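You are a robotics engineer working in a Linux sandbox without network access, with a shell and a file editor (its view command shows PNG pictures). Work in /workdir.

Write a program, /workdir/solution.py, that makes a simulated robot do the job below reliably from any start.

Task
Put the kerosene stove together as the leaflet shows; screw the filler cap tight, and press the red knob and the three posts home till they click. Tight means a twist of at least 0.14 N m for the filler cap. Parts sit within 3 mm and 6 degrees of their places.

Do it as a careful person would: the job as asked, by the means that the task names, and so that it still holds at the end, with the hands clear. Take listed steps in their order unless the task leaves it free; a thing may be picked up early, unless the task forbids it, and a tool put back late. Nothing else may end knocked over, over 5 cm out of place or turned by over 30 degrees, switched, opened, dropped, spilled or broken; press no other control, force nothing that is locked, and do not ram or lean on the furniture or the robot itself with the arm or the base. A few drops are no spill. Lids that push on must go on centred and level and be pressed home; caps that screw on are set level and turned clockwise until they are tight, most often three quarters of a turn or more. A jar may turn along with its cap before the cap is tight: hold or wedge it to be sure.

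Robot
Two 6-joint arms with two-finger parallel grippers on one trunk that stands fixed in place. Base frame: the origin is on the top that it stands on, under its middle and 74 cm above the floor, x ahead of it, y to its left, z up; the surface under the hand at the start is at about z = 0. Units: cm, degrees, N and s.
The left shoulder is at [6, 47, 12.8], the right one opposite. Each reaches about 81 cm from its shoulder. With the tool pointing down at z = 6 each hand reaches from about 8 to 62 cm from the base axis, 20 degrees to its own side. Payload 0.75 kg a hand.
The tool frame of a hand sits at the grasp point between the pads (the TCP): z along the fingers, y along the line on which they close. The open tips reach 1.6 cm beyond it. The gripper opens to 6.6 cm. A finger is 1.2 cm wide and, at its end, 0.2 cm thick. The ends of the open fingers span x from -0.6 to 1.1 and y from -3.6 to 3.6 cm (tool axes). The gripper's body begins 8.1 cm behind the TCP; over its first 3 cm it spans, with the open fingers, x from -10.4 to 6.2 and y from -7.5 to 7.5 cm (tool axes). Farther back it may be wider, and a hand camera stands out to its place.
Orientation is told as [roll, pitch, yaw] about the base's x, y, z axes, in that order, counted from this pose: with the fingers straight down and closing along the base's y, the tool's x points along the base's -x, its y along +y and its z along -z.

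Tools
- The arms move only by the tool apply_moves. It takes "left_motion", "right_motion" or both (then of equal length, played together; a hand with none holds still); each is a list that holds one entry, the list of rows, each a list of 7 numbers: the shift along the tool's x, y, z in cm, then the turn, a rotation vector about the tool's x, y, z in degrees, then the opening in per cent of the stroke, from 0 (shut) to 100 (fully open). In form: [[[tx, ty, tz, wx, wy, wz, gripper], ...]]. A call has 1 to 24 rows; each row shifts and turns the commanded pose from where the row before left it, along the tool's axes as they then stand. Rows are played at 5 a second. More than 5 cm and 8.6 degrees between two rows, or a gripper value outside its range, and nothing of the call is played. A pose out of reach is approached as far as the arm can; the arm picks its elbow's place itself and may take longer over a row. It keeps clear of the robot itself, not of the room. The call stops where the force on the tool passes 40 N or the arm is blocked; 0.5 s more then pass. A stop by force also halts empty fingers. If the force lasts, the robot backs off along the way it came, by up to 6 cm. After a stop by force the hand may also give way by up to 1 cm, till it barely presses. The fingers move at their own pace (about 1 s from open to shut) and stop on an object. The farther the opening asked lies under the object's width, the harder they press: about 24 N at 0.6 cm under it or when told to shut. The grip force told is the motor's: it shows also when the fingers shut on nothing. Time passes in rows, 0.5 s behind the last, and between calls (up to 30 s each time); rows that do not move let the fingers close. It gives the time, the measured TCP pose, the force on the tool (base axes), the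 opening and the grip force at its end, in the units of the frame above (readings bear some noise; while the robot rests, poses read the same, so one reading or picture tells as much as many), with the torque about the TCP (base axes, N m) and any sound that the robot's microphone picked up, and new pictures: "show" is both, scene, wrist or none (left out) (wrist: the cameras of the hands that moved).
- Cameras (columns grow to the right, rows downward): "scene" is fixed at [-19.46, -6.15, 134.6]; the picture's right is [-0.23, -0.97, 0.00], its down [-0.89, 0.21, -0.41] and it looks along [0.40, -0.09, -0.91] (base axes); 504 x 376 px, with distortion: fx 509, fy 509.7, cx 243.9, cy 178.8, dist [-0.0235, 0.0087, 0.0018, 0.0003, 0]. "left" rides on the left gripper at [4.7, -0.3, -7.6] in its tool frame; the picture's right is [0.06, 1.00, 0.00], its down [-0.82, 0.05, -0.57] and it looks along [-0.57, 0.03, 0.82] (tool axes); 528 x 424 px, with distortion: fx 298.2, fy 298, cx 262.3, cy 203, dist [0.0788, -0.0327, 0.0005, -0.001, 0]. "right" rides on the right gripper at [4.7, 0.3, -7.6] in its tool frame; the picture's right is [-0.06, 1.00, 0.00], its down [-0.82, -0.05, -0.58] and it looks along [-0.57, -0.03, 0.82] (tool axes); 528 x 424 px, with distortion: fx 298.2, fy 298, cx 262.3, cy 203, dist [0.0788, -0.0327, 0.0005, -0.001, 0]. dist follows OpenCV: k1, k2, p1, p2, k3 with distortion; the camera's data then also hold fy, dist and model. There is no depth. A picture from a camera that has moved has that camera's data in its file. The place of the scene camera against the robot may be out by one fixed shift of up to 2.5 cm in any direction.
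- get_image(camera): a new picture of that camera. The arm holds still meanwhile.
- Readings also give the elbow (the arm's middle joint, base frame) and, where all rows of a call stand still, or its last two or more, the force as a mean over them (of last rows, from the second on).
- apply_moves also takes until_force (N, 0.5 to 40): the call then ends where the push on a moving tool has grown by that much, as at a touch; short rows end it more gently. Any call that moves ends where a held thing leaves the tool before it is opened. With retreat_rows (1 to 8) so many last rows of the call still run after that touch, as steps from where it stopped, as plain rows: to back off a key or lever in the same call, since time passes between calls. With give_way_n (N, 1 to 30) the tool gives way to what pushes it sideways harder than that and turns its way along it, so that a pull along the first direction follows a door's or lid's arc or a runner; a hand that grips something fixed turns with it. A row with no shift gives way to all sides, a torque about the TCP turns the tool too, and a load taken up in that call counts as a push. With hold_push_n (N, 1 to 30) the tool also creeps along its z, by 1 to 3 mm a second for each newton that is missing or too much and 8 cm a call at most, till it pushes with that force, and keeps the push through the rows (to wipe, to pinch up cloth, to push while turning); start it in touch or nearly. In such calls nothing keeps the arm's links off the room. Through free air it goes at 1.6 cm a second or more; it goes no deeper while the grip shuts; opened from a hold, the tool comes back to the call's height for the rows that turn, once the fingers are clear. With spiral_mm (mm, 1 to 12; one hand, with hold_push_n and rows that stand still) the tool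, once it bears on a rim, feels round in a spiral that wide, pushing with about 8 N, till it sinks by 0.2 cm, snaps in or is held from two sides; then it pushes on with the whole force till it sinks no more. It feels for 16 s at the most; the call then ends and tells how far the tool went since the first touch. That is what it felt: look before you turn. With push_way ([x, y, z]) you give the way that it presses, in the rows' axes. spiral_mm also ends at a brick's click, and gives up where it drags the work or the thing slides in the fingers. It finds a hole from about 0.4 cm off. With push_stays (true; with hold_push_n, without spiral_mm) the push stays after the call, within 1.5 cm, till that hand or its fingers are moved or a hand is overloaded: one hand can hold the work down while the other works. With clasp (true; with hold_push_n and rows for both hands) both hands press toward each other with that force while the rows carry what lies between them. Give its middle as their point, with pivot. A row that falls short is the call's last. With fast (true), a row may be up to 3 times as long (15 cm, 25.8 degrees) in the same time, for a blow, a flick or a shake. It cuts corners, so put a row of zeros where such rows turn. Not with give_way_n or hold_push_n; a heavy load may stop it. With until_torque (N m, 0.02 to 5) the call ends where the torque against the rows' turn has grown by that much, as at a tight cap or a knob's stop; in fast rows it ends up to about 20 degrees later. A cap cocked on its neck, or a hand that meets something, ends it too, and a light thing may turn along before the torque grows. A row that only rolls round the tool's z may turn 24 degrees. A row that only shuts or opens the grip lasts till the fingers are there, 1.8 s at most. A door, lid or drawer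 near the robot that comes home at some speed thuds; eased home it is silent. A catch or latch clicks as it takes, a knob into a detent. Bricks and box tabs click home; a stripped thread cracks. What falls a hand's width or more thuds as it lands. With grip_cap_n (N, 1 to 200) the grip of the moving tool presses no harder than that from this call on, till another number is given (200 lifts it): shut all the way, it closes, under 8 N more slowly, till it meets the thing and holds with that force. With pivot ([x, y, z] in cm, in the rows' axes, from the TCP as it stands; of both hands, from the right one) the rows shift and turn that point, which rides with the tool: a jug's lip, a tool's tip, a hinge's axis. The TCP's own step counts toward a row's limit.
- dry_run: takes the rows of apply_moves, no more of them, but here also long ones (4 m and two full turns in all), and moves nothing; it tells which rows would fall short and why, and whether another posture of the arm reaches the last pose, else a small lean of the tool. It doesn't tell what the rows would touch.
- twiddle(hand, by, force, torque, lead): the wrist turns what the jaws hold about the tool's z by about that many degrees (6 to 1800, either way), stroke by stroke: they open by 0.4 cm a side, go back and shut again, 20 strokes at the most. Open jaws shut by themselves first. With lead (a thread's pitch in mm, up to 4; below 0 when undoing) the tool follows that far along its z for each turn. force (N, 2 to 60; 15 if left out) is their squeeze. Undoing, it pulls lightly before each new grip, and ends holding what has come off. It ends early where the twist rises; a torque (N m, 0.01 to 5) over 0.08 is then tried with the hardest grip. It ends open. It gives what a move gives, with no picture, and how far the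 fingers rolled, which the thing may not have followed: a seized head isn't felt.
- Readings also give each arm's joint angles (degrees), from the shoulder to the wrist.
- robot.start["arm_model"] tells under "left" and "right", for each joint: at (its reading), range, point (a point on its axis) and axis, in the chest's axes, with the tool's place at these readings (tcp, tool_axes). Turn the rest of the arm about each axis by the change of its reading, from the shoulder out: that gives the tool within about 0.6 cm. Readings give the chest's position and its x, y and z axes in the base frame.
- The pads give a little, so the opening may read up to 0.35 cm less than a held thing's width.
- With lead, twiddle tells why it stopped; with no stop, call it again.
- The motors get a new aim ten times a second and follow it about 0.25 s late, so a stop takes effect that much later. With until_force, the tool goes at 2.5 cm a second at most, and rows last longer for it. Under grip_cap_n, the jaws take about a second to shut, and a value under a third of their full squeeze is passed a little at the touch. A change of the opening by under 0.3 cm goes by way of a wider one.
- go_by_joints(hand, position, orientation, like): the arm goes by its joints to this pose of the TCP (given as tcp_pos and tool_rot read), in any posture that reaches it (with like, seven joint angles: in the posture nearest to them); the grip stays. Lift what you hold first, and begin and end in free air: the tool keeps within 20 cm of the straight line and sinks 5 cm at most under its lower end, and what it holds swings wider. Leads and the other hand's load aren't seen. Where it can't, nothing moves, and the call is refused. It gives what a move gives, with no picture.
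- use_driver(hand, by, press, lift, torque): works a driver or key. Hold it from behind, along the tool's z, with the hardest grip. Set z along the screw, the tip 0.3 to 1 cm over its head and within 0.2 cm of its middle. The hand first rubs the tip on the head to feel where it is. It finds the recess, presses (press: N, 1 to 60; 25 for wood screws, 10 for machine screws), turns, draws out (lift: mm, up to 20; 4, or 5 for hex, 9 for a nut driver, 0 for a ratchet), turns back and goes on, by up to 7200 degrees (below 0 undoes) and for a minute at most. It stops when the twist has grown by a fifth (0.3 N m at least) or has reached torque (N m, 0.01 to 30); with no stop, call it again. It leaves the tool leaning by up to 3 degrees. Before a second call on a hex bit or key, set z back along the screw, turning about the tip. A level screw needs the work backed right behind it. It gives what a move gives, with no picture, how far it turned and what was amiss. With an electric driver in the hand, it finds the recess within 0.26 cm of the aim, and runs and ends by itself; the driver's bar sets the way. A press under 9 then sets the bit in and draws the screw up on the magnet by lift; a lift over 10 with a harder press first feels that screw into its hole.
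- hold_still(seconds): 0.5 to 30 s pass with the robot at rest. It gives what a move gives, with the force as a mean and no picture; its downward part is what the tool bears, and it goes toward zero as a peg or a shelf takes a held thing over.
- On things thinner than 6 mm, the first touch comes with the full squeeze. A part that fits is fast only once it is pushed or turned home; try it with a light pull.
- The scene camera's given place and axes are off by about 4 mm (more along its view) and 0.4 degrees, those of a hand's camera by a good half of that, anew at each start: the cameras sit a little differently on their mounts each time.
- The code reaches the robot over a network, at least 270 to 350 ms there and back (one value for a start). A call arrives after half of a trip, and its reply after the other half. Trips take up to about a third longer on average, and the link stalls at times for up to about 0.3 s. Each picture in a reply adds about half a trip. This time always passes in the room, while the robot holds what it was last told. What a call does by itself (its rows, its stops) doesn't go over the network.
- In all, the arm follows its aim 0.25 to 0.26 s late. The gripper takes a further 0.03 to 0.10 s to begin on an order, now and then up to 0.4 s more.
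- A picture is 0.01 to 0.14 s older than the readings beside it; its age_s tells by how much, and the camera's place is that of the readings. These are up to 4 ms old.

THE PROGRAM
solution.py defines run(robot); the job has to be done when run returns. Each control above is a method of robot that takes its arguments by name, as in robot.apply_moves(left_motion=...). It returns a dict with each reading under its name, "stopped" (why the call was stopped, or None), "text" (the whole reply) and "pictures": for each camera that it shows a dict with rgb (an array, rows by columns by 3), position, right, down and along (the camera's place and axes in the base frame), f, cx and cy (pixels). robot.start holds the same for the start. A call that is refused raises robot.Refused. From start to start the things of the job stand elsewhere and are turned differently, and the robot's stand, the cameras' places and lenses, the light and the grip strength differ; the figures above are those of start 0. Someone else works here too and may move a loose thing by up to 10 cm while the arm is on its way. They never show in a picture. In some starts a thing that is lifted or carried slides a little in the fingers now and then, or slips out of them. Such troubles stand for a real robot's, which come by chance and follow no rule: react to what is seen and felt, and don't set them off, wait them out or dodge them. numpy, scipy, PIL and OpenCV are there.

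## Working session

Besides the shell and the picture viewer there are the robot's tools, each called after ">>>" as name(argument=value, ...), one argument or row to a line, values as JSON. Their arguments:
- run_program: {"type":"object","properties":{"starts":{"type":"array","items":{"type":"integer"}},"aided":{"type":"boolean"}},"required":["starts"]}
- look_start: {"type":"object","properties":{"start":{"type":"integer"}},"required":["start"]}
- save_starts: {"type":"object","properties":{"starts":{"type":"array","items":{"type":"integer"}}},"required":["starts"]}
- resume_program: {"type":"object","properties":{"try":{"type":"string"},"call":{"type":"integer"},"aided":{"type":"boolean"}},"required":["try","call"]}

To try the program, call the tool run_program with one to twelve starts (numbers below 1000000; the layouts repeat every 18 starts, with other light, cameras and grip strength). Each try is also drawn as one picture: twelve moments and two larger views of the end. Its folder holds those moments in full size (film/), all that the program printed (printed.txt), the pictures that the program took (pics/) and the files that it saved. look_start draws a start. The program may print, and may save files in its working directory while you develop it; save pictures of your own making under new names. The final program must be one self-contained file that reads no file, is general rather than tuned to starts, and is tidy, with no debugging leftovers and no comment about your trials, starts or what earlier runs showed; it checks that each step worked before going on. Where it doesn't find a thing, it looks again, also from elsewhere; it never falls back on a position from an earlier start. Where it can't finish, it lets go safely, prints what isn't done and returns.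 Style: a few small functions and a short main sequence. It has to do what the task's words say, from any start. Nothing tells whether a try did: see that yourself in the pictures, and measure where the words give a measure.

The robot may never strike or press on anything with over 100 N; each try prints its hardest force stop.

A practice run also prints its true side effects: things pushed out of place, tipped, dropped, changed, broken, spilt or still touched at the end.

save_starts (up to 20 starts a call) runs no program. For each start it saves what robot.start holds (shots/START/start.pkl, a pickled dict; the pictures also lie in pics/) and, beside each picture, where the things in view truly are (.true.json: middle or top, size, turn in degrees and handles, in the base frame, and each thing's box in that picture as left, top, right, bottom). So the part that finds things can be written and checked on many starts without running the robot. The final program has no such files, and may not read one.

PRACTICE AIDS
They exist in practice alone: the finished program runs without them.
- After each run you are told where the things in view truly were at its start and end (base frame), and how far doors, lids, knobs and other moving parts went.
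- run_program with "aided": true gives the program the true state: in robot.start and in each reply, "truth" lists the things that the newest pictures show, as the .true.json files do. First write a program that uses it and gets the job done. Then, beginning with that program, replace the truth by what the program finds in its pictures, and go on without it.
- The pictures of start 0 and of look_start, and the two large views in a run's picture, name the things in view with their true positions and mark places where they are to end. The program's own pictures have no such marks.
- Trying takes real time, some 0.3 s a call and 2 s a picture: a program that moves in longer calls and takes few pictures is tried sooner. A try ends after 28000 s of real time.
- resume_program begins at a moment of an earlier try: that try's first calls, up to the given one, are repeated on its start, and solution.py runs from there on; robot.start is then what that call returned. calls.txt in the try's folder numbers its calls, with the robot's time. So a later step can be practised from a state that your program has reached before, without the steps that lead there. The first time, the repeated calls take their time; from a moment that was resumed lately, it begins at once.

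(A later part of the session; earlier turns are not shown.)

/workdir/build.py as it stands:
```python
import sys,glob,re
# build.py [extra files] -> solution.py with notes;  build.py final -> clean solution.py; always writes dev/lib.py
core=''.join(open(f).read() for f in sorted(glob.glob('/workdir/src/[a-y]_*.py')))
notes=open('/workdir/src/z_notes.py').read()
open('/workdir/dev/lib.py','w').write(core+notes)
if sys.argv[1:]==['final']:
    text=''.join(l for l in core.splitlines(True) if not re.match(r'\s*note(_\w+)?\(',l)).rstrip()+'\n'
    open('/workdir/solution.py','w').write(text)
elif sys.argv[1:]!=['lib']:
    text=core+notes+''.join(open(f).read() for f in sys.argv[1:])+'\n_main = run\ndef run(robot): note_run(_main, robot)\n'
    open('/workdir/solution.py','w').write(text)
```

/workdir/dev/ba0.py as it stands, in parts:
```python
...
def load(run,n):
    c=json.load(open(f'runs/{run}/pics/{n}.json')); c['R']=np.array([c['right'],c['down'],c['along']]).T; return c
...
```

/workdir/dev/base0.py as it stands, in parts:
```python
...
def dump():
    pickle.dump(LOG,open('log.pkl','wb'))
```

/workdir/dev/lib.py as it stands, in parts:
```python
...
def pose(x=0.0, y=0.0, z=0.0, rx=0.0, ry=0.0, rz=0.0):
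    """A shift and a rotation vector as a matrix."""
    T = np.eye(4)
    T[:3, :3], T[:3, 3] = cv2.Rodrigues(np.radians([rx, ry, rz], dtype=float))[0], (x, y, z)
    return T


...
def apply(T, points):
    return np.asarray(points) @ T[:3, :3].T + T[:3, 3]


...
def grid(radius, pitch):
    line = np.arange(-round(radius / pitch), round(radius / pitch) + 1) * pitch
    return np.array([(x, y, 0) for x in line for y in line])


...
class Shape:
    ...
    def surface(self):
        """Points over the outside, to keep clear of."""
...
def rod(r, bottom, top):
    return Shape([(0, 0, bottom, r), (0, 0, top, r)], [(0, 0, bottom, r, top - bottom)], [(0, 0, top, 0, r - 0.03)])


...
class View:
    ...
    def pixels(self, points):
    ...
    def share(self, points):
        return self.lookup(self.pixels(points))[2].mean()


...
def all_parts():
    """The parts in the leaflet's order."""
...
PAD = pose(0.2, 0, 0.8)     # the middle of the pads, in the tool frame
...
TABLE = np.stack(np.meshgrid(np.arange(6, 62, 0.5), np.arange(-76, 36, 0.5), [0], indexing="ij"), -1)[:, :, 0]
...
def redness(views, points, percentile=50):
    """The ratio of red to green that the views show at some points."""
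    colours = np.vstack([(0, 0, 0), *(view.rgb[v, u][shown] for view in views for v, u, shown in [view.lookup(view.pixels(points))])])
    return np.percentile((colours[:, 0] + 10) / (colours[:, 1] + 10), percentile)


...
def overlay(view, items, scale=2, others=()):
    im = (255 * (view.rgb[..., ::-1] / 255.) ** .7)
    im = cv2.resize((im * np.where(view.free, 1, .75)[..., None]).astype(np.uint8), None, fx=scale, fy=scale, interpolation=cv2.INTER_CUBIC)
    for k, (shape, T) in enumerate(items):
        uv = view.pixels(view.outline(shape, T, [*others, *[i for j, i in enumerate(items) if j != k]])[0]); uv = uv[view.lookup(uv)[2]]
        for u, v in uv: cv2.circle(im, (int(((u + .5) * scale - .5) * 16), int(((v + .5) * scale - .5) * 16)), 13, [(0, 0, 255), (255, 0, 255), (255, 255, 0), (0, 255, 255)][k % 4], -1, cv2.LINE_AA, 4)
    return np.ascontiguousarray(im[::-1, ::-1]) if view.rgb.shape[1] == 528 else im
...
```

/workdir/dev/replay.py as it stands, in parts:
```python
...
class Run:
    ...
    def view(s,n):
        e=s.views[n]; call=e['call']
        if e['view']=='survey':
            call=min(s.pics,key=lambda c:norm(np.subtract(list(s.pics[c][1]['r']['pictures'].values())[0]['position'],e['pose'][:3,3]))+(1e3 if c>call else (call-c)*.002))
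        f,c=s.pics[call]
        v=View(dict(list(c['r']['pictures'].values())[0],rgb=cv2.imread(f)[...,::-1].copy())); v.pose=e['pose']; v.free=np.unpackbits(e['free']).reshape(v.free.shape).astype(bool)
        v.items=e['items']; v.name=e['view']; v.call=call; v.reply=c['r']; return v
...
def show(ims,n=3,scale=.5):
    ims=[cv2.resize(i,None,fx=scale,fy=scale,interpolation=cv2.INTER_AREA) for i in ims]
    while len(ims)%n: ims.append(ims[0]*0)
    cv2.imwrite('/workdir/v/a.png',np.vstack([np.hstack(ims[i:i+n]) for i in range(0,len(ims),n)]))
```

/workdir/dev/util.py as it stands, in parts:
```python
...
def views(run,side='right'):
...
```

View /workdir/v/a.png

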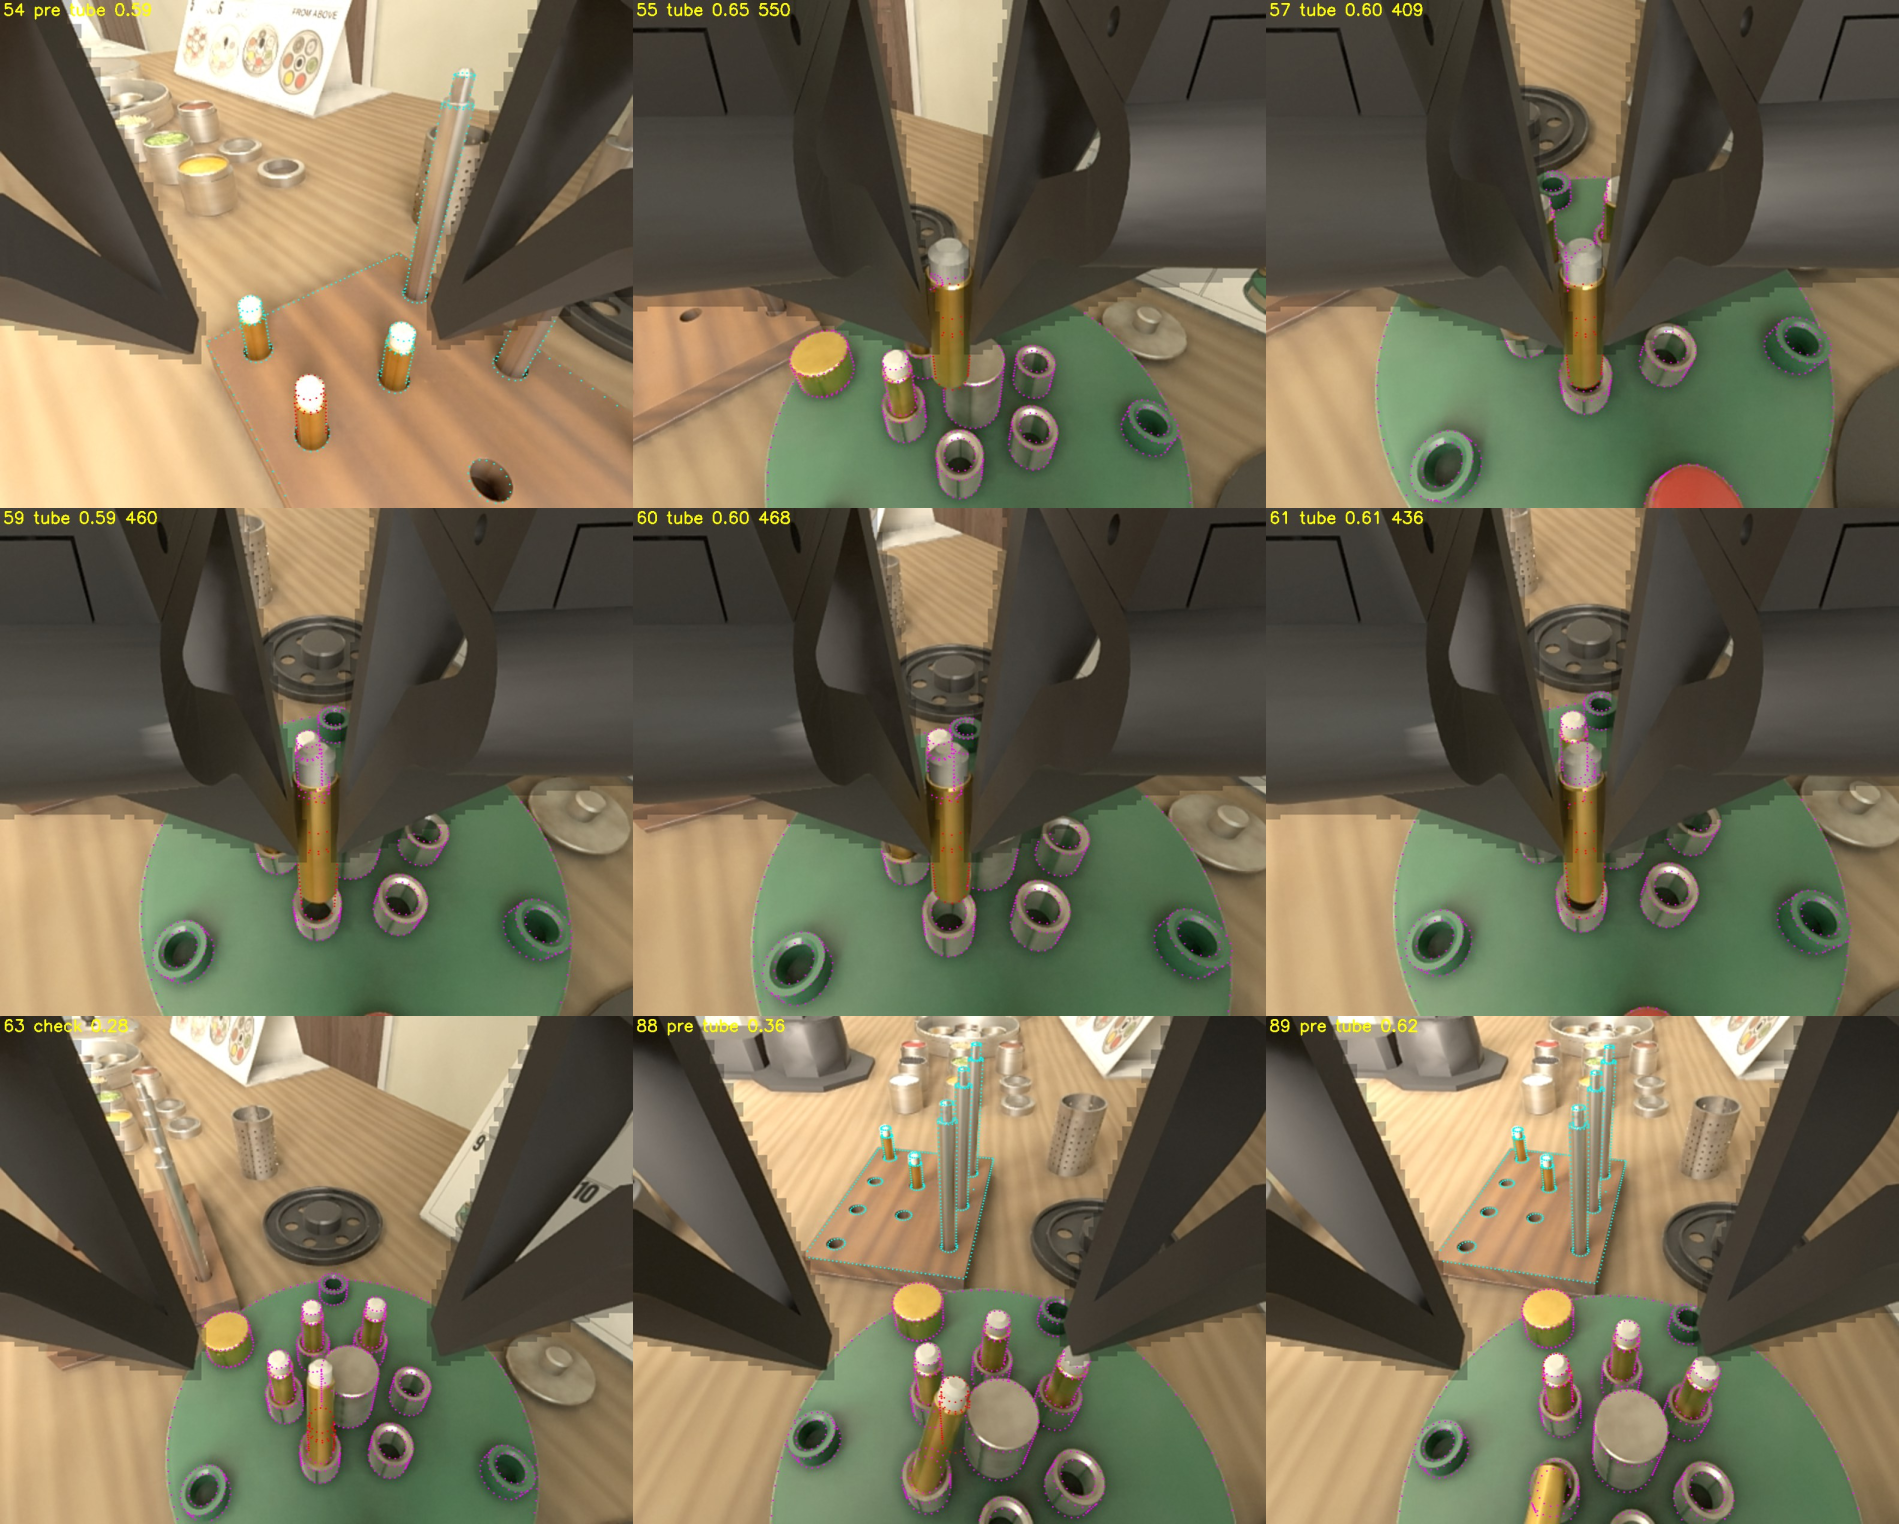

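```bash
cd /workdir && cat dev/replay.py; python3 build.py lib; cat > /tmp/t1.py <<'EOF'
import sys; sys.path.insert(0,'/workdir/dev')
import pickle, numpy as np
L=pickle.load(open('/workdir/runs/013_start45/log.pkl','rb'))
for e in L:
    if e.get('call') in (239,253,260,262,264,275,277,281,292,385) and 'r' in e:
        for t in e['r'].get('truth') or []:
            if 'tube' in t['name'] and t['centre'][2]>7.7: print(e['call'], {k:v for k,v in t.items() if k not in ('box',)})
EOF
python3 /tmp/t1.py
```

```text
# replay.Run(name).view(n) -> View of overlay n (with .items); .job(call) -> Job at last checkpoint before call
import sys,pickle,glob,os; sys.path.insert(0,'/workdir/dev')
import lib
from lib import *
lib.note=lambda *a:None; lib.note_view=lambda *a,**k:None; lib.note_views=lambda *a:None
class Run:
    def __init__(s,name):
        s.dir=f'/workdir/runs/{name}'; s.log=pickle.load(open(s.dir+'/log.pkl','rb'))
        files=[f for f in sorted(glob.glob(s.dir+'/pics/*.png')) if not os.path.basename(f).startswith('000')]
        calls=[e for e in s.log if 'r' in e and e['r'].get('pictures')]
        assert len(files)==len(calls),(len(files),len(calls))
        s.pics={e['call']:(f,e) for f,e in zip(files,calls)}; s.views={e['n']:e for e in s.log if 'view' in e}
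    def view(s,n):
        e=s.views[n]; call=e['call']
        if e['view']=='survey':
            call=min(s.pics,key=lambda c:norm(np.subtract(list(s.pics[c][1]['r']['pictures'].values())[0]['position'],e['pose'][:3,3]))+(1e3 if c>call else (call-c)*.002))
        f,c=s.pics[call]
        v=View(dict(list(c['r']['pictures'].values())[0],rgb=cv2.imread(f)[...,::-1].copy())); v.pose=e['pose']; v.free=np.unpackbits(e['free']).reshape(v.free.shape).astype(bool)
        v.items=e['items']; v.name=e['view']; v.call=call; v.reply=c['r']; return v
    def job(s,call):
        k=max(c for c in (int(os.path.basename(f)[:-4]) for f in glob.glob(s.dir+'/cp/*.pkl')) if c<call)
        return restore(None,f'{s.dir}/cp/{k}.pkl')
def show(ims,n=3,scale=.5):
    ims=[cv2.resize(i,None,fx=scale,fy=scale,interpolation=cv2.INTER_AREA) for i in ims]
    while len(ims)%n: ims.append(ims[0]*0)
    cv2.imwrite('/workdir/v/a.png',np.vstack([np.hstack(ims[i:i+n]) for i in range(0,len(ims),n)]))
239 {'name': 'wick tube', 'centre': [30.5, -17.6, 9.8], 'size': [1.2, 1.2, 5.1], 'yaw': 90.0, 'tilt': 0, 'foot_top_z': [7.2, 12.3]}
260 {'name': 'wick tube', 'centre': [30.5, -20.6, 14.6], 'size': [1.2, 1.2, 5.1], 'yaw': 75.0, 'tilt': 1, 'foot_top_z': [12.0, 17.2]}
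262 {'name': 'wick tube', 'centre': [30.6, -20.8, 12.3], 'size': [1.2, 1.2, 5.1], 'yaw': 76.0, 'tilt': 14, 'foot_top_z': [9.6, 15.0]}
264 {'name': 'wick tube', 'centre': [30.6, -20.8, 10.8], 'size': [1.2, 1.2, 5.1], 'yaw': 77.0, 'tilt': 15, 'foot_top_z': [8.1, 13.5]}
275 {'name': 'wick tube', 'centre': [30.6, -20.8, 15.5], 'size': [1.2, 1.2, 5.1], 'yaw': 94.0, 'tilt': 21, 'foot_top_z': [12.8, 18.1]}
277 {'name': 'wick tube', 'centre': [30.7, -20.7, 12.5], 'size': [1.2, 1.2, 5.1], 'yaw': 93.0, 'tilt': 19, 'foot_top_z': [9.8, 15.1]}
281 {'name': 'wick tube', 'centre': [30.7, -20.8, 11.4], 'size': [1.2, 1.2, 5.1], 'yaw': 94.0, 'tilt': 19, 'foot_top_z': [8.7, 14.1]}
292 {'name': 'wick tube', 'centre': [31.1, -20.1, 8.6], 'size': [1.2, 1.2, 5.1], 'yaw': 91.0, 'tilt': 25, 'foot_top_z': [6.0, 11.3]}
385 {'name': 'wick tube', 'centre': [30.4, -21.1, 14.1], 'size': [1.2, 1.2, 5.1], 'yaw': 41.0, 'tilt': 0, 'foot_top_z': [11.6, 16.7]}
```

```bash
cd /workdir && cat > /tmp/t2.py <<'EOF'
import re,glob,numpy as np
num=lambda s:[float(x) for x in re.findall(r'-?\d+\.?\d*',s)]
rows=[]
for f in sorted(glob.glob('/workdir/runs/01[0-3]_start*/log.txt')):
    name=None;moved=None
    for l in open(f):
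        if '] grasp ' in l: name=l.split('] grasp ')[1].split(' cost')[0]
        if '] closed ' in l: moved=num(l.split('moved')[1])
        if '] load ' in l:
            v=num(l.split('] load ')[1])
            if moved: rows.append(moved[:3]+v[2:5])
            if max(abs(v[2]),abs(v[4]))>0.3 or abs(v[6])>3.5 or v[0]<0.36: print(f.split('/')[-2],name,l.strip()[:100],'FIRST' if moved else '')
            moved=None
r=np.array(rows); print(len(r)); 
for i in (0,2): print(np.polyfit(r[:,i],np.clip(r[:,3+i],-.3,.3),1), r[:,i].std())
EOF
python3 /tmp/t2.py | cut -c1-150
```

```text
010_start30 cap [96 184] load 0.66 33 [-0.15 -0.01  0.38  0.09  5.93  0.01] first 0.5 FIRST
010_start33 tube [182 340] load 0.47 32 [-0.02 -0.02  0.35  0.3  -6.31 -0.08] first 0.29 FIRST
010_start33 wide sleeve [358 658] load 0.51 117 [ 0.06 -0.06  0.34  0.54  1.5  -0.19] first 0.36 FIRST
012_start36 cap [93 183] load 0.61 34 [-0.16 -0.01  0.32 -0.02  4.72  0.01] first 0.5 FIRST
012_start43 knob [73 144] load 0.68 31 [-0.09 -0.01  0.34 -0.04  4.42  0.01] first 0.53 FIRST
013_start44 knob [72 145] load 0.63 32 [-0.11 -0.02  0.34  0.11  6.38 -0.02] first 0.47 FIRST
013_start44 cap [98 188] load 0.6 36 [-0.19 -0.02  0.35  0.15  5.68 -0.02] first 0.42 FIRST
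013_start44 tube [192 399] load 0.54 36 [-0.06 -0.02  0.35  0.09 -0.85 -0.  ] first 0.44 FIRST
013_start44 tube [334 642] load 0.5 44 [ 0.23 -0.02  0.71  0.4  -6.3  -0.28] first 0.39 
013_start45 knob [72 143] load 0.6 31 [-0.19  0.01  0.33  0.09  1.04 -0.  ] first 0.43 FIRST
013_start45 tube [260 511] load 0.42 34 [  0.22  -0.02   0.77   0.35 -14.15  -0.1 ] first 0.27 FIRST
013_start45 tube [277 537] load 0.36 41 [ 0.04  0.03  0.41 -0.59  6.41  0.15] first 0.3 
013_start45 tube [279 540] load 0.43 37 [-0.04 -0.01 -0.01  0.3  -6.88 -0.09] first 0.23 
013_start45 tube [281 544] load 0.39 42 [ 0.02 -0.01 -0.    0.08  6.23 -0.02] first 0.31 
013_start45 tube [404 736] load 0.42 18 [  0.06  -0.01   0.04  -0.05 -14.52   0.02] first 0.16 
013_start45 tube [406 739] load 0.63 37 [ -0.14   0.    -0.07  -0.24 -16.2   -0.1 ] first 0.36 
013_start45 tube [420 760] load 0.46 39 [-0.33 -0.04  0.27 -0.18 -5.9   0.44] first 0.04 
013_start46 wide sleeve [365 694] load 0.69 117 [ 0.11 -0.    0.33 -0.91 -0.07  1.16] first 0.4 FIRST
013_start46 narrow sleeve [430 813] load 0.69 181 [ 0.08 -0.    0.46  0.05 -0.29 -0.01] first 0.49 
013_start47 plate [350 659] load 0.35 314 [-0.01  0.   -0.09 -0.06 -0.76 -0.24] first 0.35 FIRST
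013_start48 cap [109 212] load 0.64 33 [-0.13  0.01  0.4  -0.04  5.48 -0.  ] first 0.48 FIRST
013_start49 plate [650 1134] load 0.42 359 [-0.03  0.   -0.03 -0.06  6.17  1.44] first 0.28 
151
[-0.14108293 -0.01583732] 0.05857832085828064
[-0.23692906  0.03611125] 0.05084919842690486
```

```bash
cd /workdir && cat > /tmp/t3.py <<'EOF'
import sys; sys.path.insert(0,'/workdir/dev')
import re,glob,pickle,numpy as np
num=lambda s:[float(x) for x in re.findall(r'-?\d+\.?\d*',s)]
N={'knob':'knob','cap':'cap','tube':'tube','plate':'plate','shield':'shield','wide':'wide','narrow':'narrow','spreader':'spreader','post':'post','ring':'ring'}
from collections import defaultdict
S=defaultdict(list)
for d in sorted(glob.glob('/workdir/runs/013_start*')):
    L=pickle.load(open(d+'/log.pkl','rb')); R={e['call']:e['r'] for e in L if 'r' in e}
    loads={int(l[1:].split()[0]):num(l.split('] load ')[1]) for l in open(d+'/log.txt') if '] load ' in l}
    for e in L:
        if 'view' in e and e['call'] in loads and e['view'].split()[0] in N:
            n=N[e['view'].split()[0]]; T=e['items'][0]
            c=[t for t in R[e['call']].get('truth') or [] if n in t['name']]
            if not c: continue
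            t=min(c,key=lambda t:np.hypot(*(np.array(t['centre'][:2])-T[:2,3]))+abs(t['foot_top_z'][0]-T[2,3]))
            dz=T[2,3]-t['foot_top_z'][0]; tl=np.degrees(np.arccos(T[2,2])); v=loads[e['call']]
            S[n].append((dz,tl-t['tilt']))
            if max(abs(v[2]),abs(v[4]))>0.3 or abs(v[6])>3.5 or abs(tl-t['tilt'])>3: print(d[-2:],e['call'],n,'dz %.2f'%dz,'tilt est %.1f true %d'%(tl,t['tilt']),v[:8])
for n,v in S.items(): print(n,len(v),np.median(v,0).round(2),np.std(v,0).round(2))
EOF
python3 /tmp/t3.py | cut -c1-150
```

```text
44 192 tube dz -0.10 tilt est 0.9 true 1 [0.54, 36.0, -0.06, -0.02, 0.35, 0.09, -0.85, -0.0]
44 226 tube dz 0.08 tilt est 1.0 true 4 [0.49, 44.0, 0.06, -0.01, 0.01, -0.33, 0.89, 0.26]
44 334 tube dz -0.50 tilt est 6.5 true 2 [0.5, 44.0, 0.23, -0.02, 0.71, 0.4, -6.3, -0.28]
44 336 tube dz -0.42 tilt est 0.0 true 8 [0.53, 43.0, -0.02, -0.0, 0.0, -0.02, -0.2, 0.01]
44 338 tube dz -0.44 tilt est 0.3 true 8 [0.58, 43.0, 0.0, -0.0, 0.0, -0.07, 0.26, 0.04]
45 260 tube dz -0.98 tilt est 14.4 true 1 [0.42, 34.0, 0.22, -0.02, 0.77, 0.35, -14.15, -0.1]
45 262 tube dz -0.95 tilt est 0.8 true 14 [0.37, 34.0, -0.0, -0.01, 0.0, 0.07, -0.65, -0.01]
45 264 tube dz -0.96 tilt est 0.1 true 15 [0.41, 34.0, 0.0, -0.0, 0.0, -0.05, -0.11, 0.0]
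45 275 tube dz -1.03 tilt est 1.9 true 21 [0.37, 35.0, 0.07, -0.0, 0.01, 0.15, 1.84, 0.01]
45 277 tube dz -1.39 tilt est 6.6 true 19 [0.36, 41.0, 0.04, 0.03, 0.41, -0.59, 6.41, 0.15]
45 279 tube dz -1.41 tilt est 6.7 true 13 [0.43, 37.0, -0.04, -0.01, -0.01, 0.3, -6.88, -0.09]
45 281 tube dz -1.37 tilt est 6.1 true 19 [0.39, 42.0, 0.02, -0.01, -0.0, 0.08, 6.23, -0.02]
45 404 tube dz -0.04 tilt est 13.5 true 17 [0.42, 18.0, 0.06, -0.01, 0.04, -0.05, -14.52, 0.02]
45 406 tube dz 0.12 tilt est 15.8 true 3 [0.63, 37.0, -0.14, 0.0, -0.07, -0.24, -16.2, -0.1]
45 408 tube dz -0.04 tilt est 1.5 true 12 [0.69, 36.0, -0.0, 0.0, -0.01, 0.04, -0.78, 0.03]
45 410 tube dz -0.10 tilt est 0.2 true 10 [0.6, 36.0, 0.06, -0.01, 0.03, -0.0, 0.38, 0.01]
45 420 tube dz -1.26 tilt est 5.9 true 17 [0.46, 39.0, -0.33, -0.04, 0.27, -0.18, -5.9, 0.44]
45 422 tube dz -1.30 tilt est 0.4 true 23 [0.48, 39.0, 0.0, -0.0, 0.0, 0.0, -0.07, 0.04]
45 424 tube dz 0.28 tilt est 0.4 true 82 [0.49, 41.0, 0.01, 0.0, 0.01, -0.02, -0.01, -0.06]
45 426 tube dz -1.30 tilt est 0.2 true 23 [0.48, 43.0, 0.0, -0.0, 0.0, -0.02, -0.09, 0.0]
46 365 wide dz -0.30 tilt est 1.4 true 1 [0.69, 117.0, 0.11, -0.0, 0.33, -0.91, -0.07, 1.16]
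46 430 narrow dz 0.07 tilt est 0.5 true 0 [0.69, 181.0, 0.08, -0.0, 0.46, 0.05, -0.29, -0.01]
48 109 cap dz -0.44 tilt est 6.0 true 1 [0.64, 33.0, -0.13, 0.01, 0.4, -0.04, 5.48, -0.0]
48 111 cap dz -0.34 tilt est 0.2 true 5 [0.65, 33.0, -0.01, 0.0, 0.01, -0.07, -0.17, -0.01]
48 113 cap dz -0.36 tilt est 0.3 true 5 [0.68, 33.0, -0.0, -0.01, 0.02, 0.09, 0.27, 0.01]
tube 145 [-0.01 -0.59] [0.35 7.96]
shield 15 [0.17 0.03] [0.12 0.64]
wide 15 [-0.02 -0.39] [0.2  0.88]
narrow 12 [0.05 0.23] [0.02 0.22]
spreader 12 [-0.    0.19] [0.05 0.76]
post 35 [ 0.03 -0.12] [0.08 0.79]
ring 12 [0.16 0.16] [0.1  0.36]
knob 6 [-0.02 -0.66] [0.05 0.7 ]
cap 6 [-0.2  -0.38] [0.17 3.32]
```

```bash
cd /workdir && cat > /tmp/t4.py <<'EOF'
import sys; sys.path.insert(0,'/workdir/dev')
from replay import *
ims=[]
for run,call,name in (('013_start48',109,'cap'),('013_start44',72,'knob'),('013_start45',260,'tube'),('013_start44',334,'tube'),('013_start46',365,'wide sleeve'),('013_start46',430,'narrow sleeve')):
    R=Run(run); n=[k for k,e in R.views.items() if e['call']==call][0]; v=R.view(n)
    part=[p for p in all_parts() if p.name==name][0]
    im=overlay(v,[(part.shape,v.items[0])],scale=4)
    ims.append(im[560:1500,550:1550] if 'sleeve' not in name else cv2.resize(im[300:1696,300:1800],(1000,940)))
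show(ims,3,.6)
EOF
python3 /tmp/t4.py
```

```text
(no output)
```

View /workdir/v/a.png

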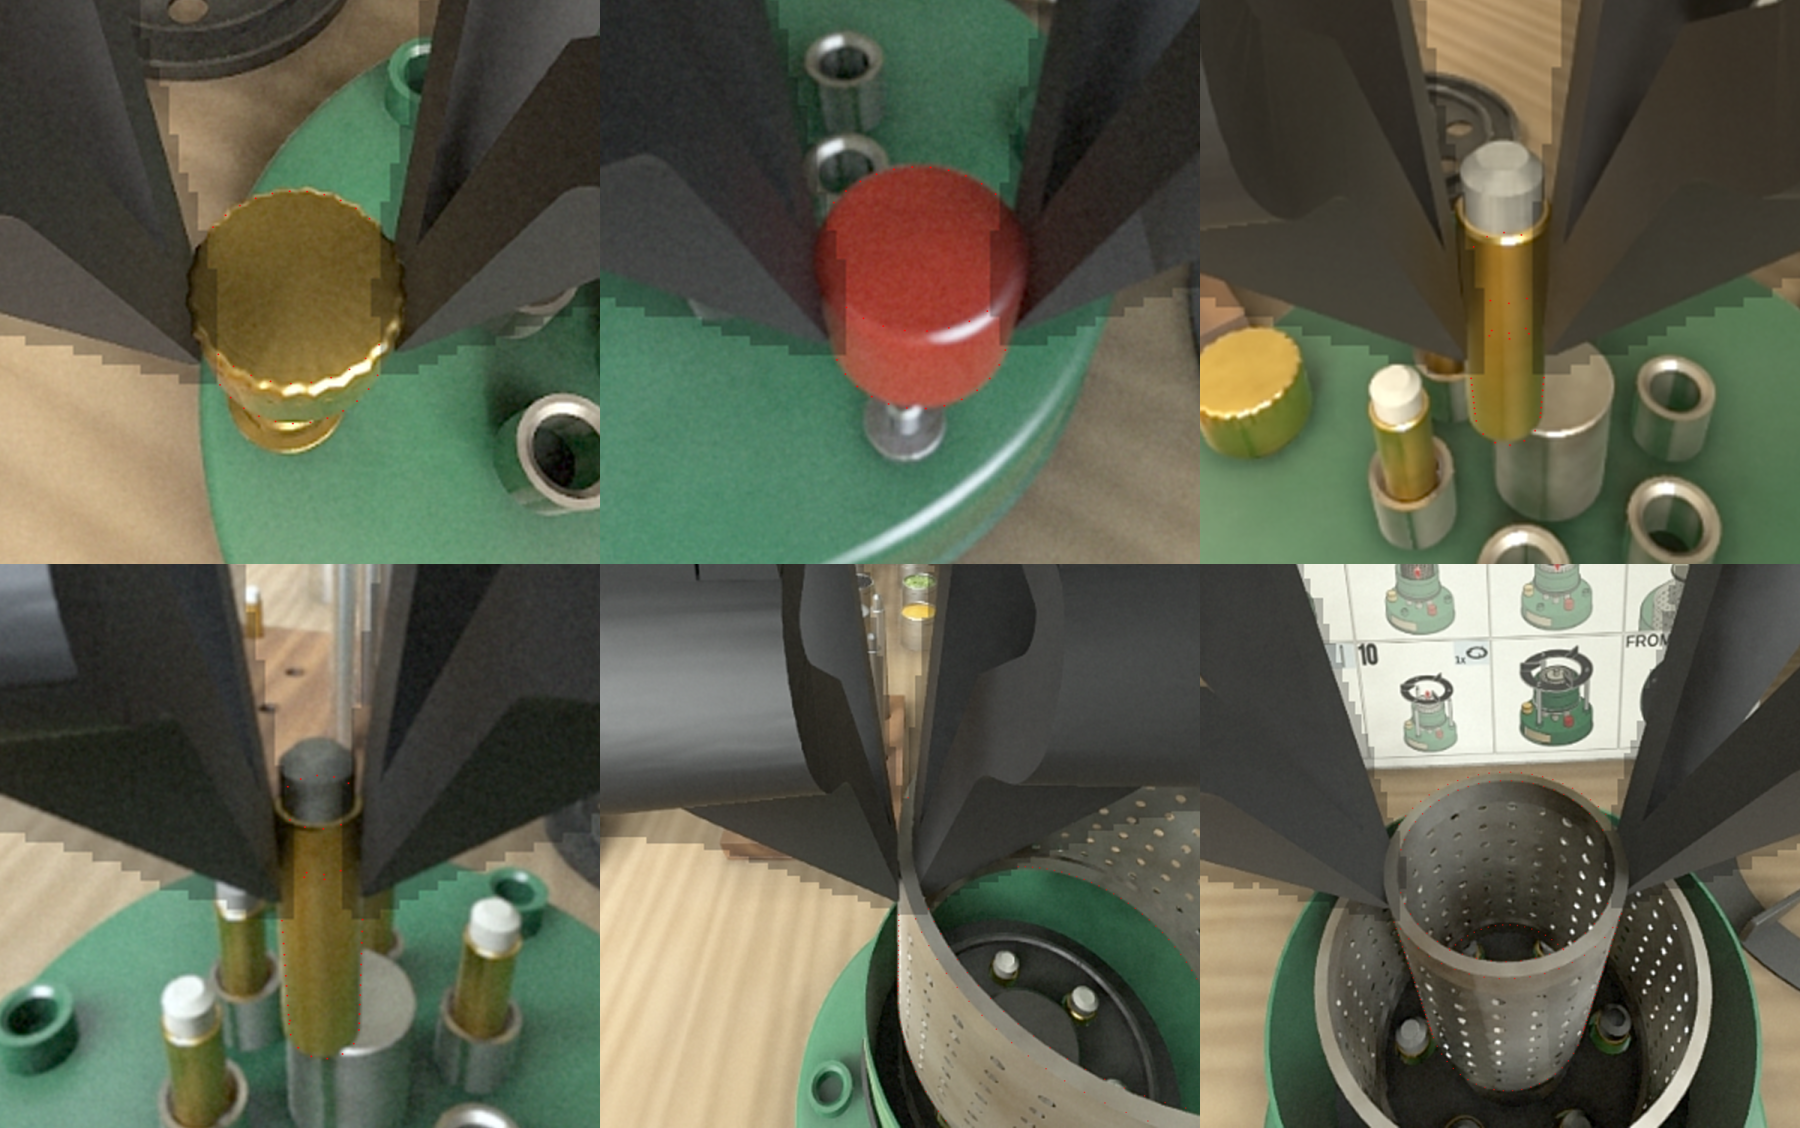

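```bash
cd /workdir && cat > /tmp/t5.py <<'EOF'
import sys; sys.path.insert(0,'/workdir/dev')
import re,glob,pickle,numpy as np
d='/workdir/runs/013_start46'
L=pickle.load(open(d+'/log.pkl','rb'))
for e in L:
    if 'r' in e and 420<e['call']<440:
        r=e['r']; c=[t for t in r.get('truth') or [] if 'narrow' in t['name']]
        print(e['call'],e['name'],r.get('right_tcp_pos'),r.get('right_width'),[(t['centre'],t['tilt']) for t in c] if r.get('pictures') else '')
EOF
python3 /tmp/t5.py; awk -F'[][ ]' '$2>=420 && $2<=436' runs/013_start46/log.txt | grep -E "load|closed|grasp"; echo; awk -F'[][ ]' '$2>=412 && $2<=500' runs/013_start47/log.txt | grep -vE "view [0-9]* survey|   play" | cut -c1-200 | head -60
```

```text
421 apply_moves [16.46, -10.09, 13.72] 6.56 [([15.5, -10.2, 3.6], 0)]
422 apply_moves [15.18, -9.68, 10.83] 6.56 
423 apply_moves [15.19, -9.5, 7.77] 6.56 
424 apply_moves [15.17, -9.5, 7.75] 4.67 
425 apply_moves [15.1, -9.62, 11.51] 4.67 
426 dry_run None None 
427 apply_moves [32.65, -17.64, 25.12] 4.67 
428 apply_moves [32.66, -17.64, 25.14] 4.67 [([32.7, -18.1, 21.0], 1)]
429 apply_moves [32.92, -17.45, 20.27] 4.67 
430 apply_moves [32.92, -17.46, 20.25] 4.67 [([33.0, -17.9, 15.6], 0)]
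431 apply_moves [32.86, -17.52, 19.45] 4.67 
432 apply_moves [32.86, -17.53, 19.42] 4.67 [([32.9, -17.9, 14.8], 0)]
433 apply_moves [32.84, -17.64, 19.35] 4.67 
434 apply_moves [32.84, -17.62, 19.36] 4.67 
435 apply_moves [32.85, -17.61, 19.38] 4.67 
436 apply_moves [32.95, -17.54, 18.36] 4.67 
437 apply_moves [32.97, -17.55, 17.57] 4.67 
438 apply_moves [32.85, -17.64, 17.57] 4.67 
439 apply_moves [32.86, -17.65, 17.66] 4.67 
[424 802] closed 4.67 21.1 moved [ 0.01  0.02  0.02 -0.09  0.    0.1 ]
[428 810] load 0.65 170 [-0.03  0.   -0.03  0.04 -0.18 -0.01] first 0.65
[430 813] load 0.69 181 [ 0.08 -0.    0.46  0.05 -0.29 -0.01] first 0.49
[432 816] load 0.7 181 [-0.   -0.   -0.    0.01 -0.12 -0.  ] first 0.7

[414 783] view 92 cal 0.63
[414 783] adjust [ 0.17 -0.51  0.79 -4.3   0.76  0.    0.02 -0.04 -0.14  0.05  0.37 -0.  ] [29.21  3.67] 3.56 rms 0.77
[417 788] view 93 cal 0.67
[417 788] adjust [ 0.03 -0.42  0.74 -4.34  0.81 -0.04  0.05  0.01 -0.15  0.14  0.28  0.08] [29.31  3.76] 3.59 rms 0.71
[417 788] spot [ 16. -12.] [np.float64(1.2328112185999676)]
[417 788] grasp narrow sleeve cost 1.23 lean 16.0 heading -60.0 [44.49 14.86  0.  ]
[420 795] found 0.22 71 [-3.05 -0.22 -0.   -0.   -0.    0.  ]
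[420 795] view 94 pre narrow sleeve 0.22
[420 795] TROUBLE the narrow sleeve is not where it was
[458 848]    fits [(0.5, 0.245, 34, -21)]
[458 848]    fits [(0.19, 0.022, 31, 3)]
[458 848]    fits [(0.51, 0.148, 44, 15)]
[458 848]    fits [(0.41, 0.124, 50, -18)]
[458 848]    fits [(0.55, 0.245, 40, -41)]
[458 848] survey tank (array([ 34.35, -20.7 ]), 0)
[458 848] survey ring (array([ 39.73, -41.32]), -1)
[458 848]    fits [(0.12, 0.008, 16, 14), (0.13, 0.007, 16, 14), (0.13, 0.008, 16, 4), (0.13, 0.007, 16, 4)]
[458 848] survey rack None
[458 848] survey spreader (array([ 49.8 , -17.74]), -4)
[458 848] survey narrow sleeve (array([44.48, 14.91]), -56)
[488 893]    fits [(0.56, 0.303, 34, -21)]
[488 893]    fits [(0.5, 0.16, 31, 1)]
[488 893]    fits [(0.5, 0.183, 44, 15)]
[488 893]    fits [(0.41, 0.13, 50, -18)]
[488 893]    fits [(0.58, 0.289, 40, -41)]
[488 893] survey tank (array([ 34.27, -20.73]), 0)
[488 893] survey ring (array([ 39.76, -41.34]), -1)
[488 893] survey rack (array([30.54,  1.44]), 1)
[488 893] survey spreader (array([ 49.8 , -17.74]), -8)
[488 893] survey narrow sleeve (array([44.44, 14.86]), -56)
[490 902] spot [16. -4.] [np.float64(0.48393826679709795)]
[490 902] grasp narrow sleeve cost 0.48 lean 8.0 heading -41.0 [44.44 14.86 -0.  ]
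[493 909] found 0.27 75 [-3.16  0.69  0.    0.    0.   -0.  ]
[493 909] view 116 pre narrow sleeve 0.27
[493 909] TROUBLE the narrow sleeve is not where it was
```

```bash
cd /workdir && awk -F'[][ ]' '$2>=40 && $2<=360' runs/013_start49/log.txt | grep -vE "view [0-9]* survey|   play|adjust|cal 0" | grep -B1 -E "knob|cap" | cut -c1-200 | head -50; echo;  awk -F'[][ ]' '$2>=620 && $2<=665' runs/013_start49/log.txt | grep -vE "   play" | cut -c1-200; python3 - <<'EOF'
import pickle
L=pickle.load(open('/workdir/runs/013_start49/log.pkl','rb'))
last=None
for e in L:
    r=e.get('start') or e.get('r')
    if r and (e.get('call',0)<360):
        for t in r.get('truth') or []:
            if 'knob' in t['name'] and t['centre']!=last: last=t['centre']; print(e.get('call'),t['centre'])
EOF
```

```text
[62 100]    fits [(0.55, 0.345, 20, -35), (0.39, 0.196, 11, -30), (0.33, 0.064, 38, 31), (0.24, 0.044, 56, 0), (0.21, 0.039, 56, -39)]
[62 100] survey cap (array([ 19.55, -34.71]), 0)
[62 100]    fits []
[62 100] survey knob None
--
[92 166] survey narrow sleeve (array([48.02, 11.99]), 4)
[92 166] survey cap (array([ 19.54, -34.67]), -4)
[92 166]    fits []
[92 166] survey knob None
[92 166] TROUBLE the knob was not found
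--
[126 217] survey narrow sleeve (array([48.01, 11.99]), 4)
[126 217] survey cap (array([ 19.66, -34.64]), -8)
[126 217]    fits []
[126 217] survey knob None
--
[156 263] survey narrow sleeve (array([48.01, 11.98]), 8)
[156 263] survey cap (array([ 19.66, -34.64]), -12)
[156 263]    fits []
[156 263] survey knob None
[156 263] TROUBLE the knob was not found
--
[190 314] survey narrow sleeve (array([48.02, 11.99]), 8)
[190 314] survey cap (array([ 19.53, -34.71]), -16)
[190 314]    fits []
[190 314] survey knob None
--
[220 360] survey narrow sleeve (array([48.02, 11.99]), 8)
[220 360] survey cap (array([ 19.53, -34.68]), -20)
[220 360]    fits []
[220 360] survey knob None
[220 360] TROUBLE the knob was not found
--
[254 412] survey narrow sleeve (array([48.05, 12.04]), 4)
[254 412] survey cap (array([ 19.57, -34.78]), -20)
[254 412]    fits []
[254 412] survey knob None
--
[284 459] survey narrow sleeve (array([48.05, 12.02]), 8)
[284 459] survey cap (array([ 19.57, -34.78]), -20)
[284 459]    fits []
[284 459] survey knob None
[284 459] TROUBLE the knob was not found
--
[318 511] survey narrow sleeve (array([48.02, 12.  ]), 8)
[318 511] survey cap (array([ 19.65, -34.64]), -24)
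[318 511]    fits [(0.52, 0.262, 11, -30)]
[318 511] survey knob (array([ 10.74, -29.95]), 0)
[318 511] grasp knob cost 2.93 lean 0.0 heading 75.0 [ 10.74 -29.95   0.  ]
[322 527] found 0.12 64 [ 2.33 -1.28 -0.   -0.    0.    0.  ]

[625 1098] load 0.4 345 [ 0.04  0.   -0.02 -0.01 -0.33  0.1 ] first 0.4
[627 1101] load 0.4 345 [ 0.   -0.    0.   -0.03 -0.01 -0.03] first 0.4
[629 1105] load 0.4 346 [-0.    0.   -0.    0.08  0.02  0.18] first 0.4
[629 1105] trim [ 0.09  0.14 -0.  ] tilt [-0.31  0.05] z 1.83
[630 1107] trim [0.03 0.05 0.02] tilt [ 0.13 -0.13] z 1.81
[631 1108] trim [-0.01 -0.12  0.01] tilt [ 0.53 -0.26] z 1.84
[632 1110] trim [-0.08 -0.02  0.  ] tilt [ 0.25 -0.54] z 1.86
[634 1112] lower 0.95 0.0 rel [-0.1  -0.15  0.81 -0.14 -0.51 -0.34] F [1.1, 0.3, -1.8] w 4.04
[635 1114] lower 0.3 0.0 rel [ 0.06  0.04  0.65  0.56 -1.16 -0.22] F [0.0, -1.0, 4.2] w 4.04
[635 1114] trim [-0.06 -0.05  0.01] tilt [ 0.56 -1.16] z 0.65
[636 1115] trim [-0.01 -0.11 -0.  ] tilt [ 0.65 -1.12] z 0.64
[637 1116] trim [ 0.02 -0.11 -0.  ] tilt [ 0.73 -1.08] z 0.64
[638 1118] trim [ 0.02 -0.1  -0.  ] tilt [ 0.73 -1.08] z 0.64
[640 1120] lower -0.1 1 rel [ 0.2   0.24  0.53  1.52 -1.91  0.04] F [1.7, 0.1, 7.0] w 4.04
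[640 1120] TROUBLE the plate has not gone home
[650 1134] load 0.42 359 [-0.03  0.   -0.03 -0.06  6.17  1.44] first 0.28
[652 1137] load 0.42 356 [-0.    0.    0.    0.06  0.    0.09] first 0.42
[654 1140] load 0.42 355 [ 0.   -0.   -0.    0.02 -0.02  0.06] first 0.42
[654 1140] trim [0.07 0.04 0.01] tilt [-0.12 -0.02] z 1.96
[655 1143] trim [0.08 0.02 0.  ] tilt [-0.17  0.06] z 1.93
[656 1144] trim [ 0.02 -0.09  0.  ] tilt [ 0.12 -0.23] z 1.97
[657 1146] trim [-0.01 -0.06 -0.  ] tilt [ 0.04 -0.28] z 1.98
[658 1147] lower 0.95 0.0 rel [ 0.02  0.13  1.07  0.06 -0.18  0.26] F [-0.3, 0.3, -0.5] w 4.02
[659 1149] lower 0.3 0.0 rel [-0.03  0.09  0.41  0.09 -0.29  0.3 ] F [0.7, 0.8, -0.2] w 4.02
[659 1149] trim [ 0.04 -0.08 -0.02] tilt [ 0.09 -0.29] z 0.41
[660 1150] trim [ 0.18  0.15 -0.01] tilt [-0.43  0.21] z 0.33
[661 1151] trim [ 0.05  0.06 -0.02] tilt [-0.22 -0.13] z 0.4
[662 1152] trim [ 0.01 -0.13 -0.01] tilt [ 0.25 -0.19] z 0.43
[664 1155] lower -0.1 1 rel [ 0.07  0.12  0.09  0.14 -0.03  0.06] F [-1.4, -0.5, 4.0] w 4.02
```

```bash
cd /workdir && cat > /tmp/t6.py <<'EOF'
import sys; sys.path.insert(0,'/workdir/dev')
from replay import *
for run,at in (('013_start49',(10.74,-29.95)),('013_start44',None),('013_start45',None),('013_start46',None),('013_start47',None),('013_start48',None)):
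    R=Run(run); ns=[k for k,e in R.views.items() if e['view']=='survey']; c=R.views[ns[0]]['call']; vs=[R.view(n) for n in ns if R.views[n]['call']==c]
    job=R.job(10**5); 
    pos={}
    for l in open(R.dir+'/log.txt'):
        for n in ('knob','cap','spreader'):
            if f'survey {n} (' in l and n not in pos: pos[n]=eval(l.split('array(')[1].split(')')[0])
    wood=redness(vs, TABLE[20:70:4, 30:170:4])
    for n,top,r in (('knob',2,1.3),('cap',1.8,1.4),('spreader',2.4,2.8)):
        T=pose(*pos[n]); print(run,n,'wood %.2f'%wood,'round %.2f'%(redness(vs,apply(T,rod(r+2,0,0).surface()))/wood),'top',[round(float(redness(vs,apply(T,grid(.6,.3)+(0,0,top)),p)/wood),2) for p in (25,50,75,90)], 'mid',[round(float(redness(vs,apply(T,grid(.6,.3)+(0,0,top/2)),p)/wood),2) for p in (25,50,75,90)])
    if at:
        ims=[]
        for v in vs:
            if v.share(np.array([[*at,1]]))>0:
                u,w=v.pixels(np.array([*at,1])).astype(int); im=cv2.copyMakeBorder(v.rgb[...,::-1],40,40,40,40,0)[w:w+80,u:u+80]; ims.append(cv2.resize(im[::-1,::-1],None,fx=3,fy=3))
        show(ims,6,1)
EOF
python3 /tmp/t6.py
```

```text
013_start49 knob wood 1.25 round 1.00 top [1.1, 1.21, 1.37, 1.64] mid [1.13, 1.25, 1.4, 1.62]
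013_start49 cap wood 1.25 round 1.01 top [0.8, 0.8, 0.85, 0.95] mid [0.8, 0.8, 0.81, 0.9]
013_start49 spreader wood 1.25 round 1.02 top [0.89, 0.9, 0.9, 0.91] mid [0.89, 0.9, 0.92, 0.93]
013_start44 knob wood 1.11 round 1.01 top [1.48, 2.33, 2.56, 2.64] mid [1.51, 2.21, 2.54, 2.62]
013_start44 cap wood 1.11 round 1.00 top [1.02, 1.05, 1.08, 1.09] mid [1.03, 1.06, 1.08, 1.1]
013_start44 spreader wood 1.11 round 1.02 top [0.89, 0.9, 0.91, 0.92] mid [0.88, 0.9, 0.91, 0.92]
013_start45 knob wood 1.25 round 1.01 top [1.65, 1.78, 1.87, 1.95] mid [1.66, 1.83, 1.9, 2.01]
013_start45 cap wood 1.25 round 1.00 top [0.93, 1.06, 1.07, 1.08] mid [0.93, 1.06, 1.07, 1.09]
013_start45 spreader wood 1.25 round 1.00 top [0.9, 0.91, 0.91, 0.92] mid [0.9, 0.91, 0.92, 0.94]
013_start46 knob wood 1.15 round 1.02 top [1.25, 1.46, 1.71, 1.88] mid [1.27, 1.49, 1.7, 1.96]
013_start46 cap wood 1.15 round 0.99 top [0.87, 0.9, 0.96, 1.01] mid [0.87, 0.89, 0.93, 1.0]
013_start46 spreader wood 1.15 round 1.02 top [0.88, 0.89, 0.9, 0.92] mid [0.89, 0.9, 0.91, 0.92]
013_start47 knob wood 1.19 round 1.00 top [1.12, 1.61, 1.91, 1.95] mid [1.17, 1.8, 1.92, 1.99]
013_start47 cap wood 1.19 round 1.01 top [1.01, 1.04, 1.04, 1.05] mid [1.01, 1.04, 1.05, 1.05]
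013_start47 spreader wood 1.19 round 1.00 top [0.89, 0.9, 0.91, 0.92] mid [0.89, 0.91, 0.92, 0.93]
013_start48 knob wood 1.21 round 1.01 top [1.35, 1.81, 2.06, 2.38] mid [1.43, 1.78, 2.09, 2.4]
013_start48 cap wood 1.21 round 1.01 top [0.82, 0.89, 1.03, 1.05] mid [0.82, 0.86, 1.04, 1.05]
013_start48 spreader wood 1.21 round 1.02 top [0.87, 0.89, 0.9, 0.91] mid [0.88, 0.89, 0.91, 0.93]
```

View /workdir/v/a.png

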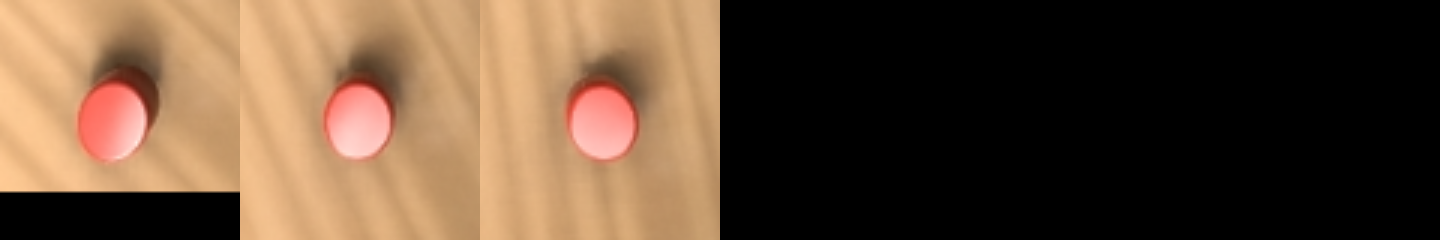

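```bash
cd /workdir
cat > dev/held.py <<'EOF'
# collects in-hand views with the grasp-derived pose -> /tmp/held.pkl
import sys; sys.path.insert(0,'/workdir/dev')
from replay import *
import re
num=lambda s:[float(x) for x in re.findall(r'-?\d+\.?\d*',s)]
out=[]
for d in sorted(glob.glob('/workdir/runs/01[0-3]_start*')):
    if not os.path.exists(d+'/log.pkl'): continue
    try: R=Run(os.path.basename(d))
    except AssertionError: continue
    arm=pickle.load(open(sorted(glob.glob(d+'/cp/*.pkl'))[0],'rb'))['right']
    first=False; loads={}
    for l in open(d+'/log.txt'):
        if '] grasp ' in l: name=l.split('] grasp ')[1].split(' cost')[0]
        if '] closed ' in l: first=True; moved=num(l.split('moved')[1]); chain=np.eye(4); clean=True
        if 'TROUBLE' in l: clean=False
        if '] load ' in l:
            v=num(l.split('] load ')[1]); chain=chain@pose(*v[2:8]); loads[int(l[1:].split()[0])]=(name,chain,first,clean,moved); first=False
    for n,e in R.views.items():
        if e['call'] in loads and e['view'].startswith(loads[e['call']][0]):
            name,chain,first,clean,moved=loads[e['call']]; v=R.view(n)
            tool=v.pose@inv(arm['camera_mount'])@arm['tool_mount']; P=tool@PAD
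            T0=P@inv(chain)@inv(P)@v.items[0]
            c=[t for t in v.reply.get('truth') or [] if name.split()[0] in t['name']]
            t=min(c,key=lambda t:np.hypot(*(np.array(t['centre'][:2])-T0[:2,3]))+abs(t['foot_top_z'][0]-T0[2,3])) if c else None
            out.append(dict(run=os.path.basename(d),call=e['call'],name=name,first=first,clean=clean,moved=moved,tool=tool,T0=T0,T=v.items[0],truth=t,width=v.reply['right_width'],pic=dict(list(v.reply['pictures'].values())[0],rgb=v.rgb),pose=v.pose,free=np.packbits(v.free),stove=v.items[1:] ))
pickle.dump(out,open('/tmp/held.pkl','wb'))
from collections import Counter; print(Counter((o['name']) for o in out))
EOF
python3 dev/held.py
```

```text
Counter({'tube': 220, 'post': 47, 'knob': 46, 'cap': 39, 'shield': 27, 'wide sleeve': 27, 'narrow sleeve': 21, 'spreader': 21, 'ring': 17, 'plate': 6})
```

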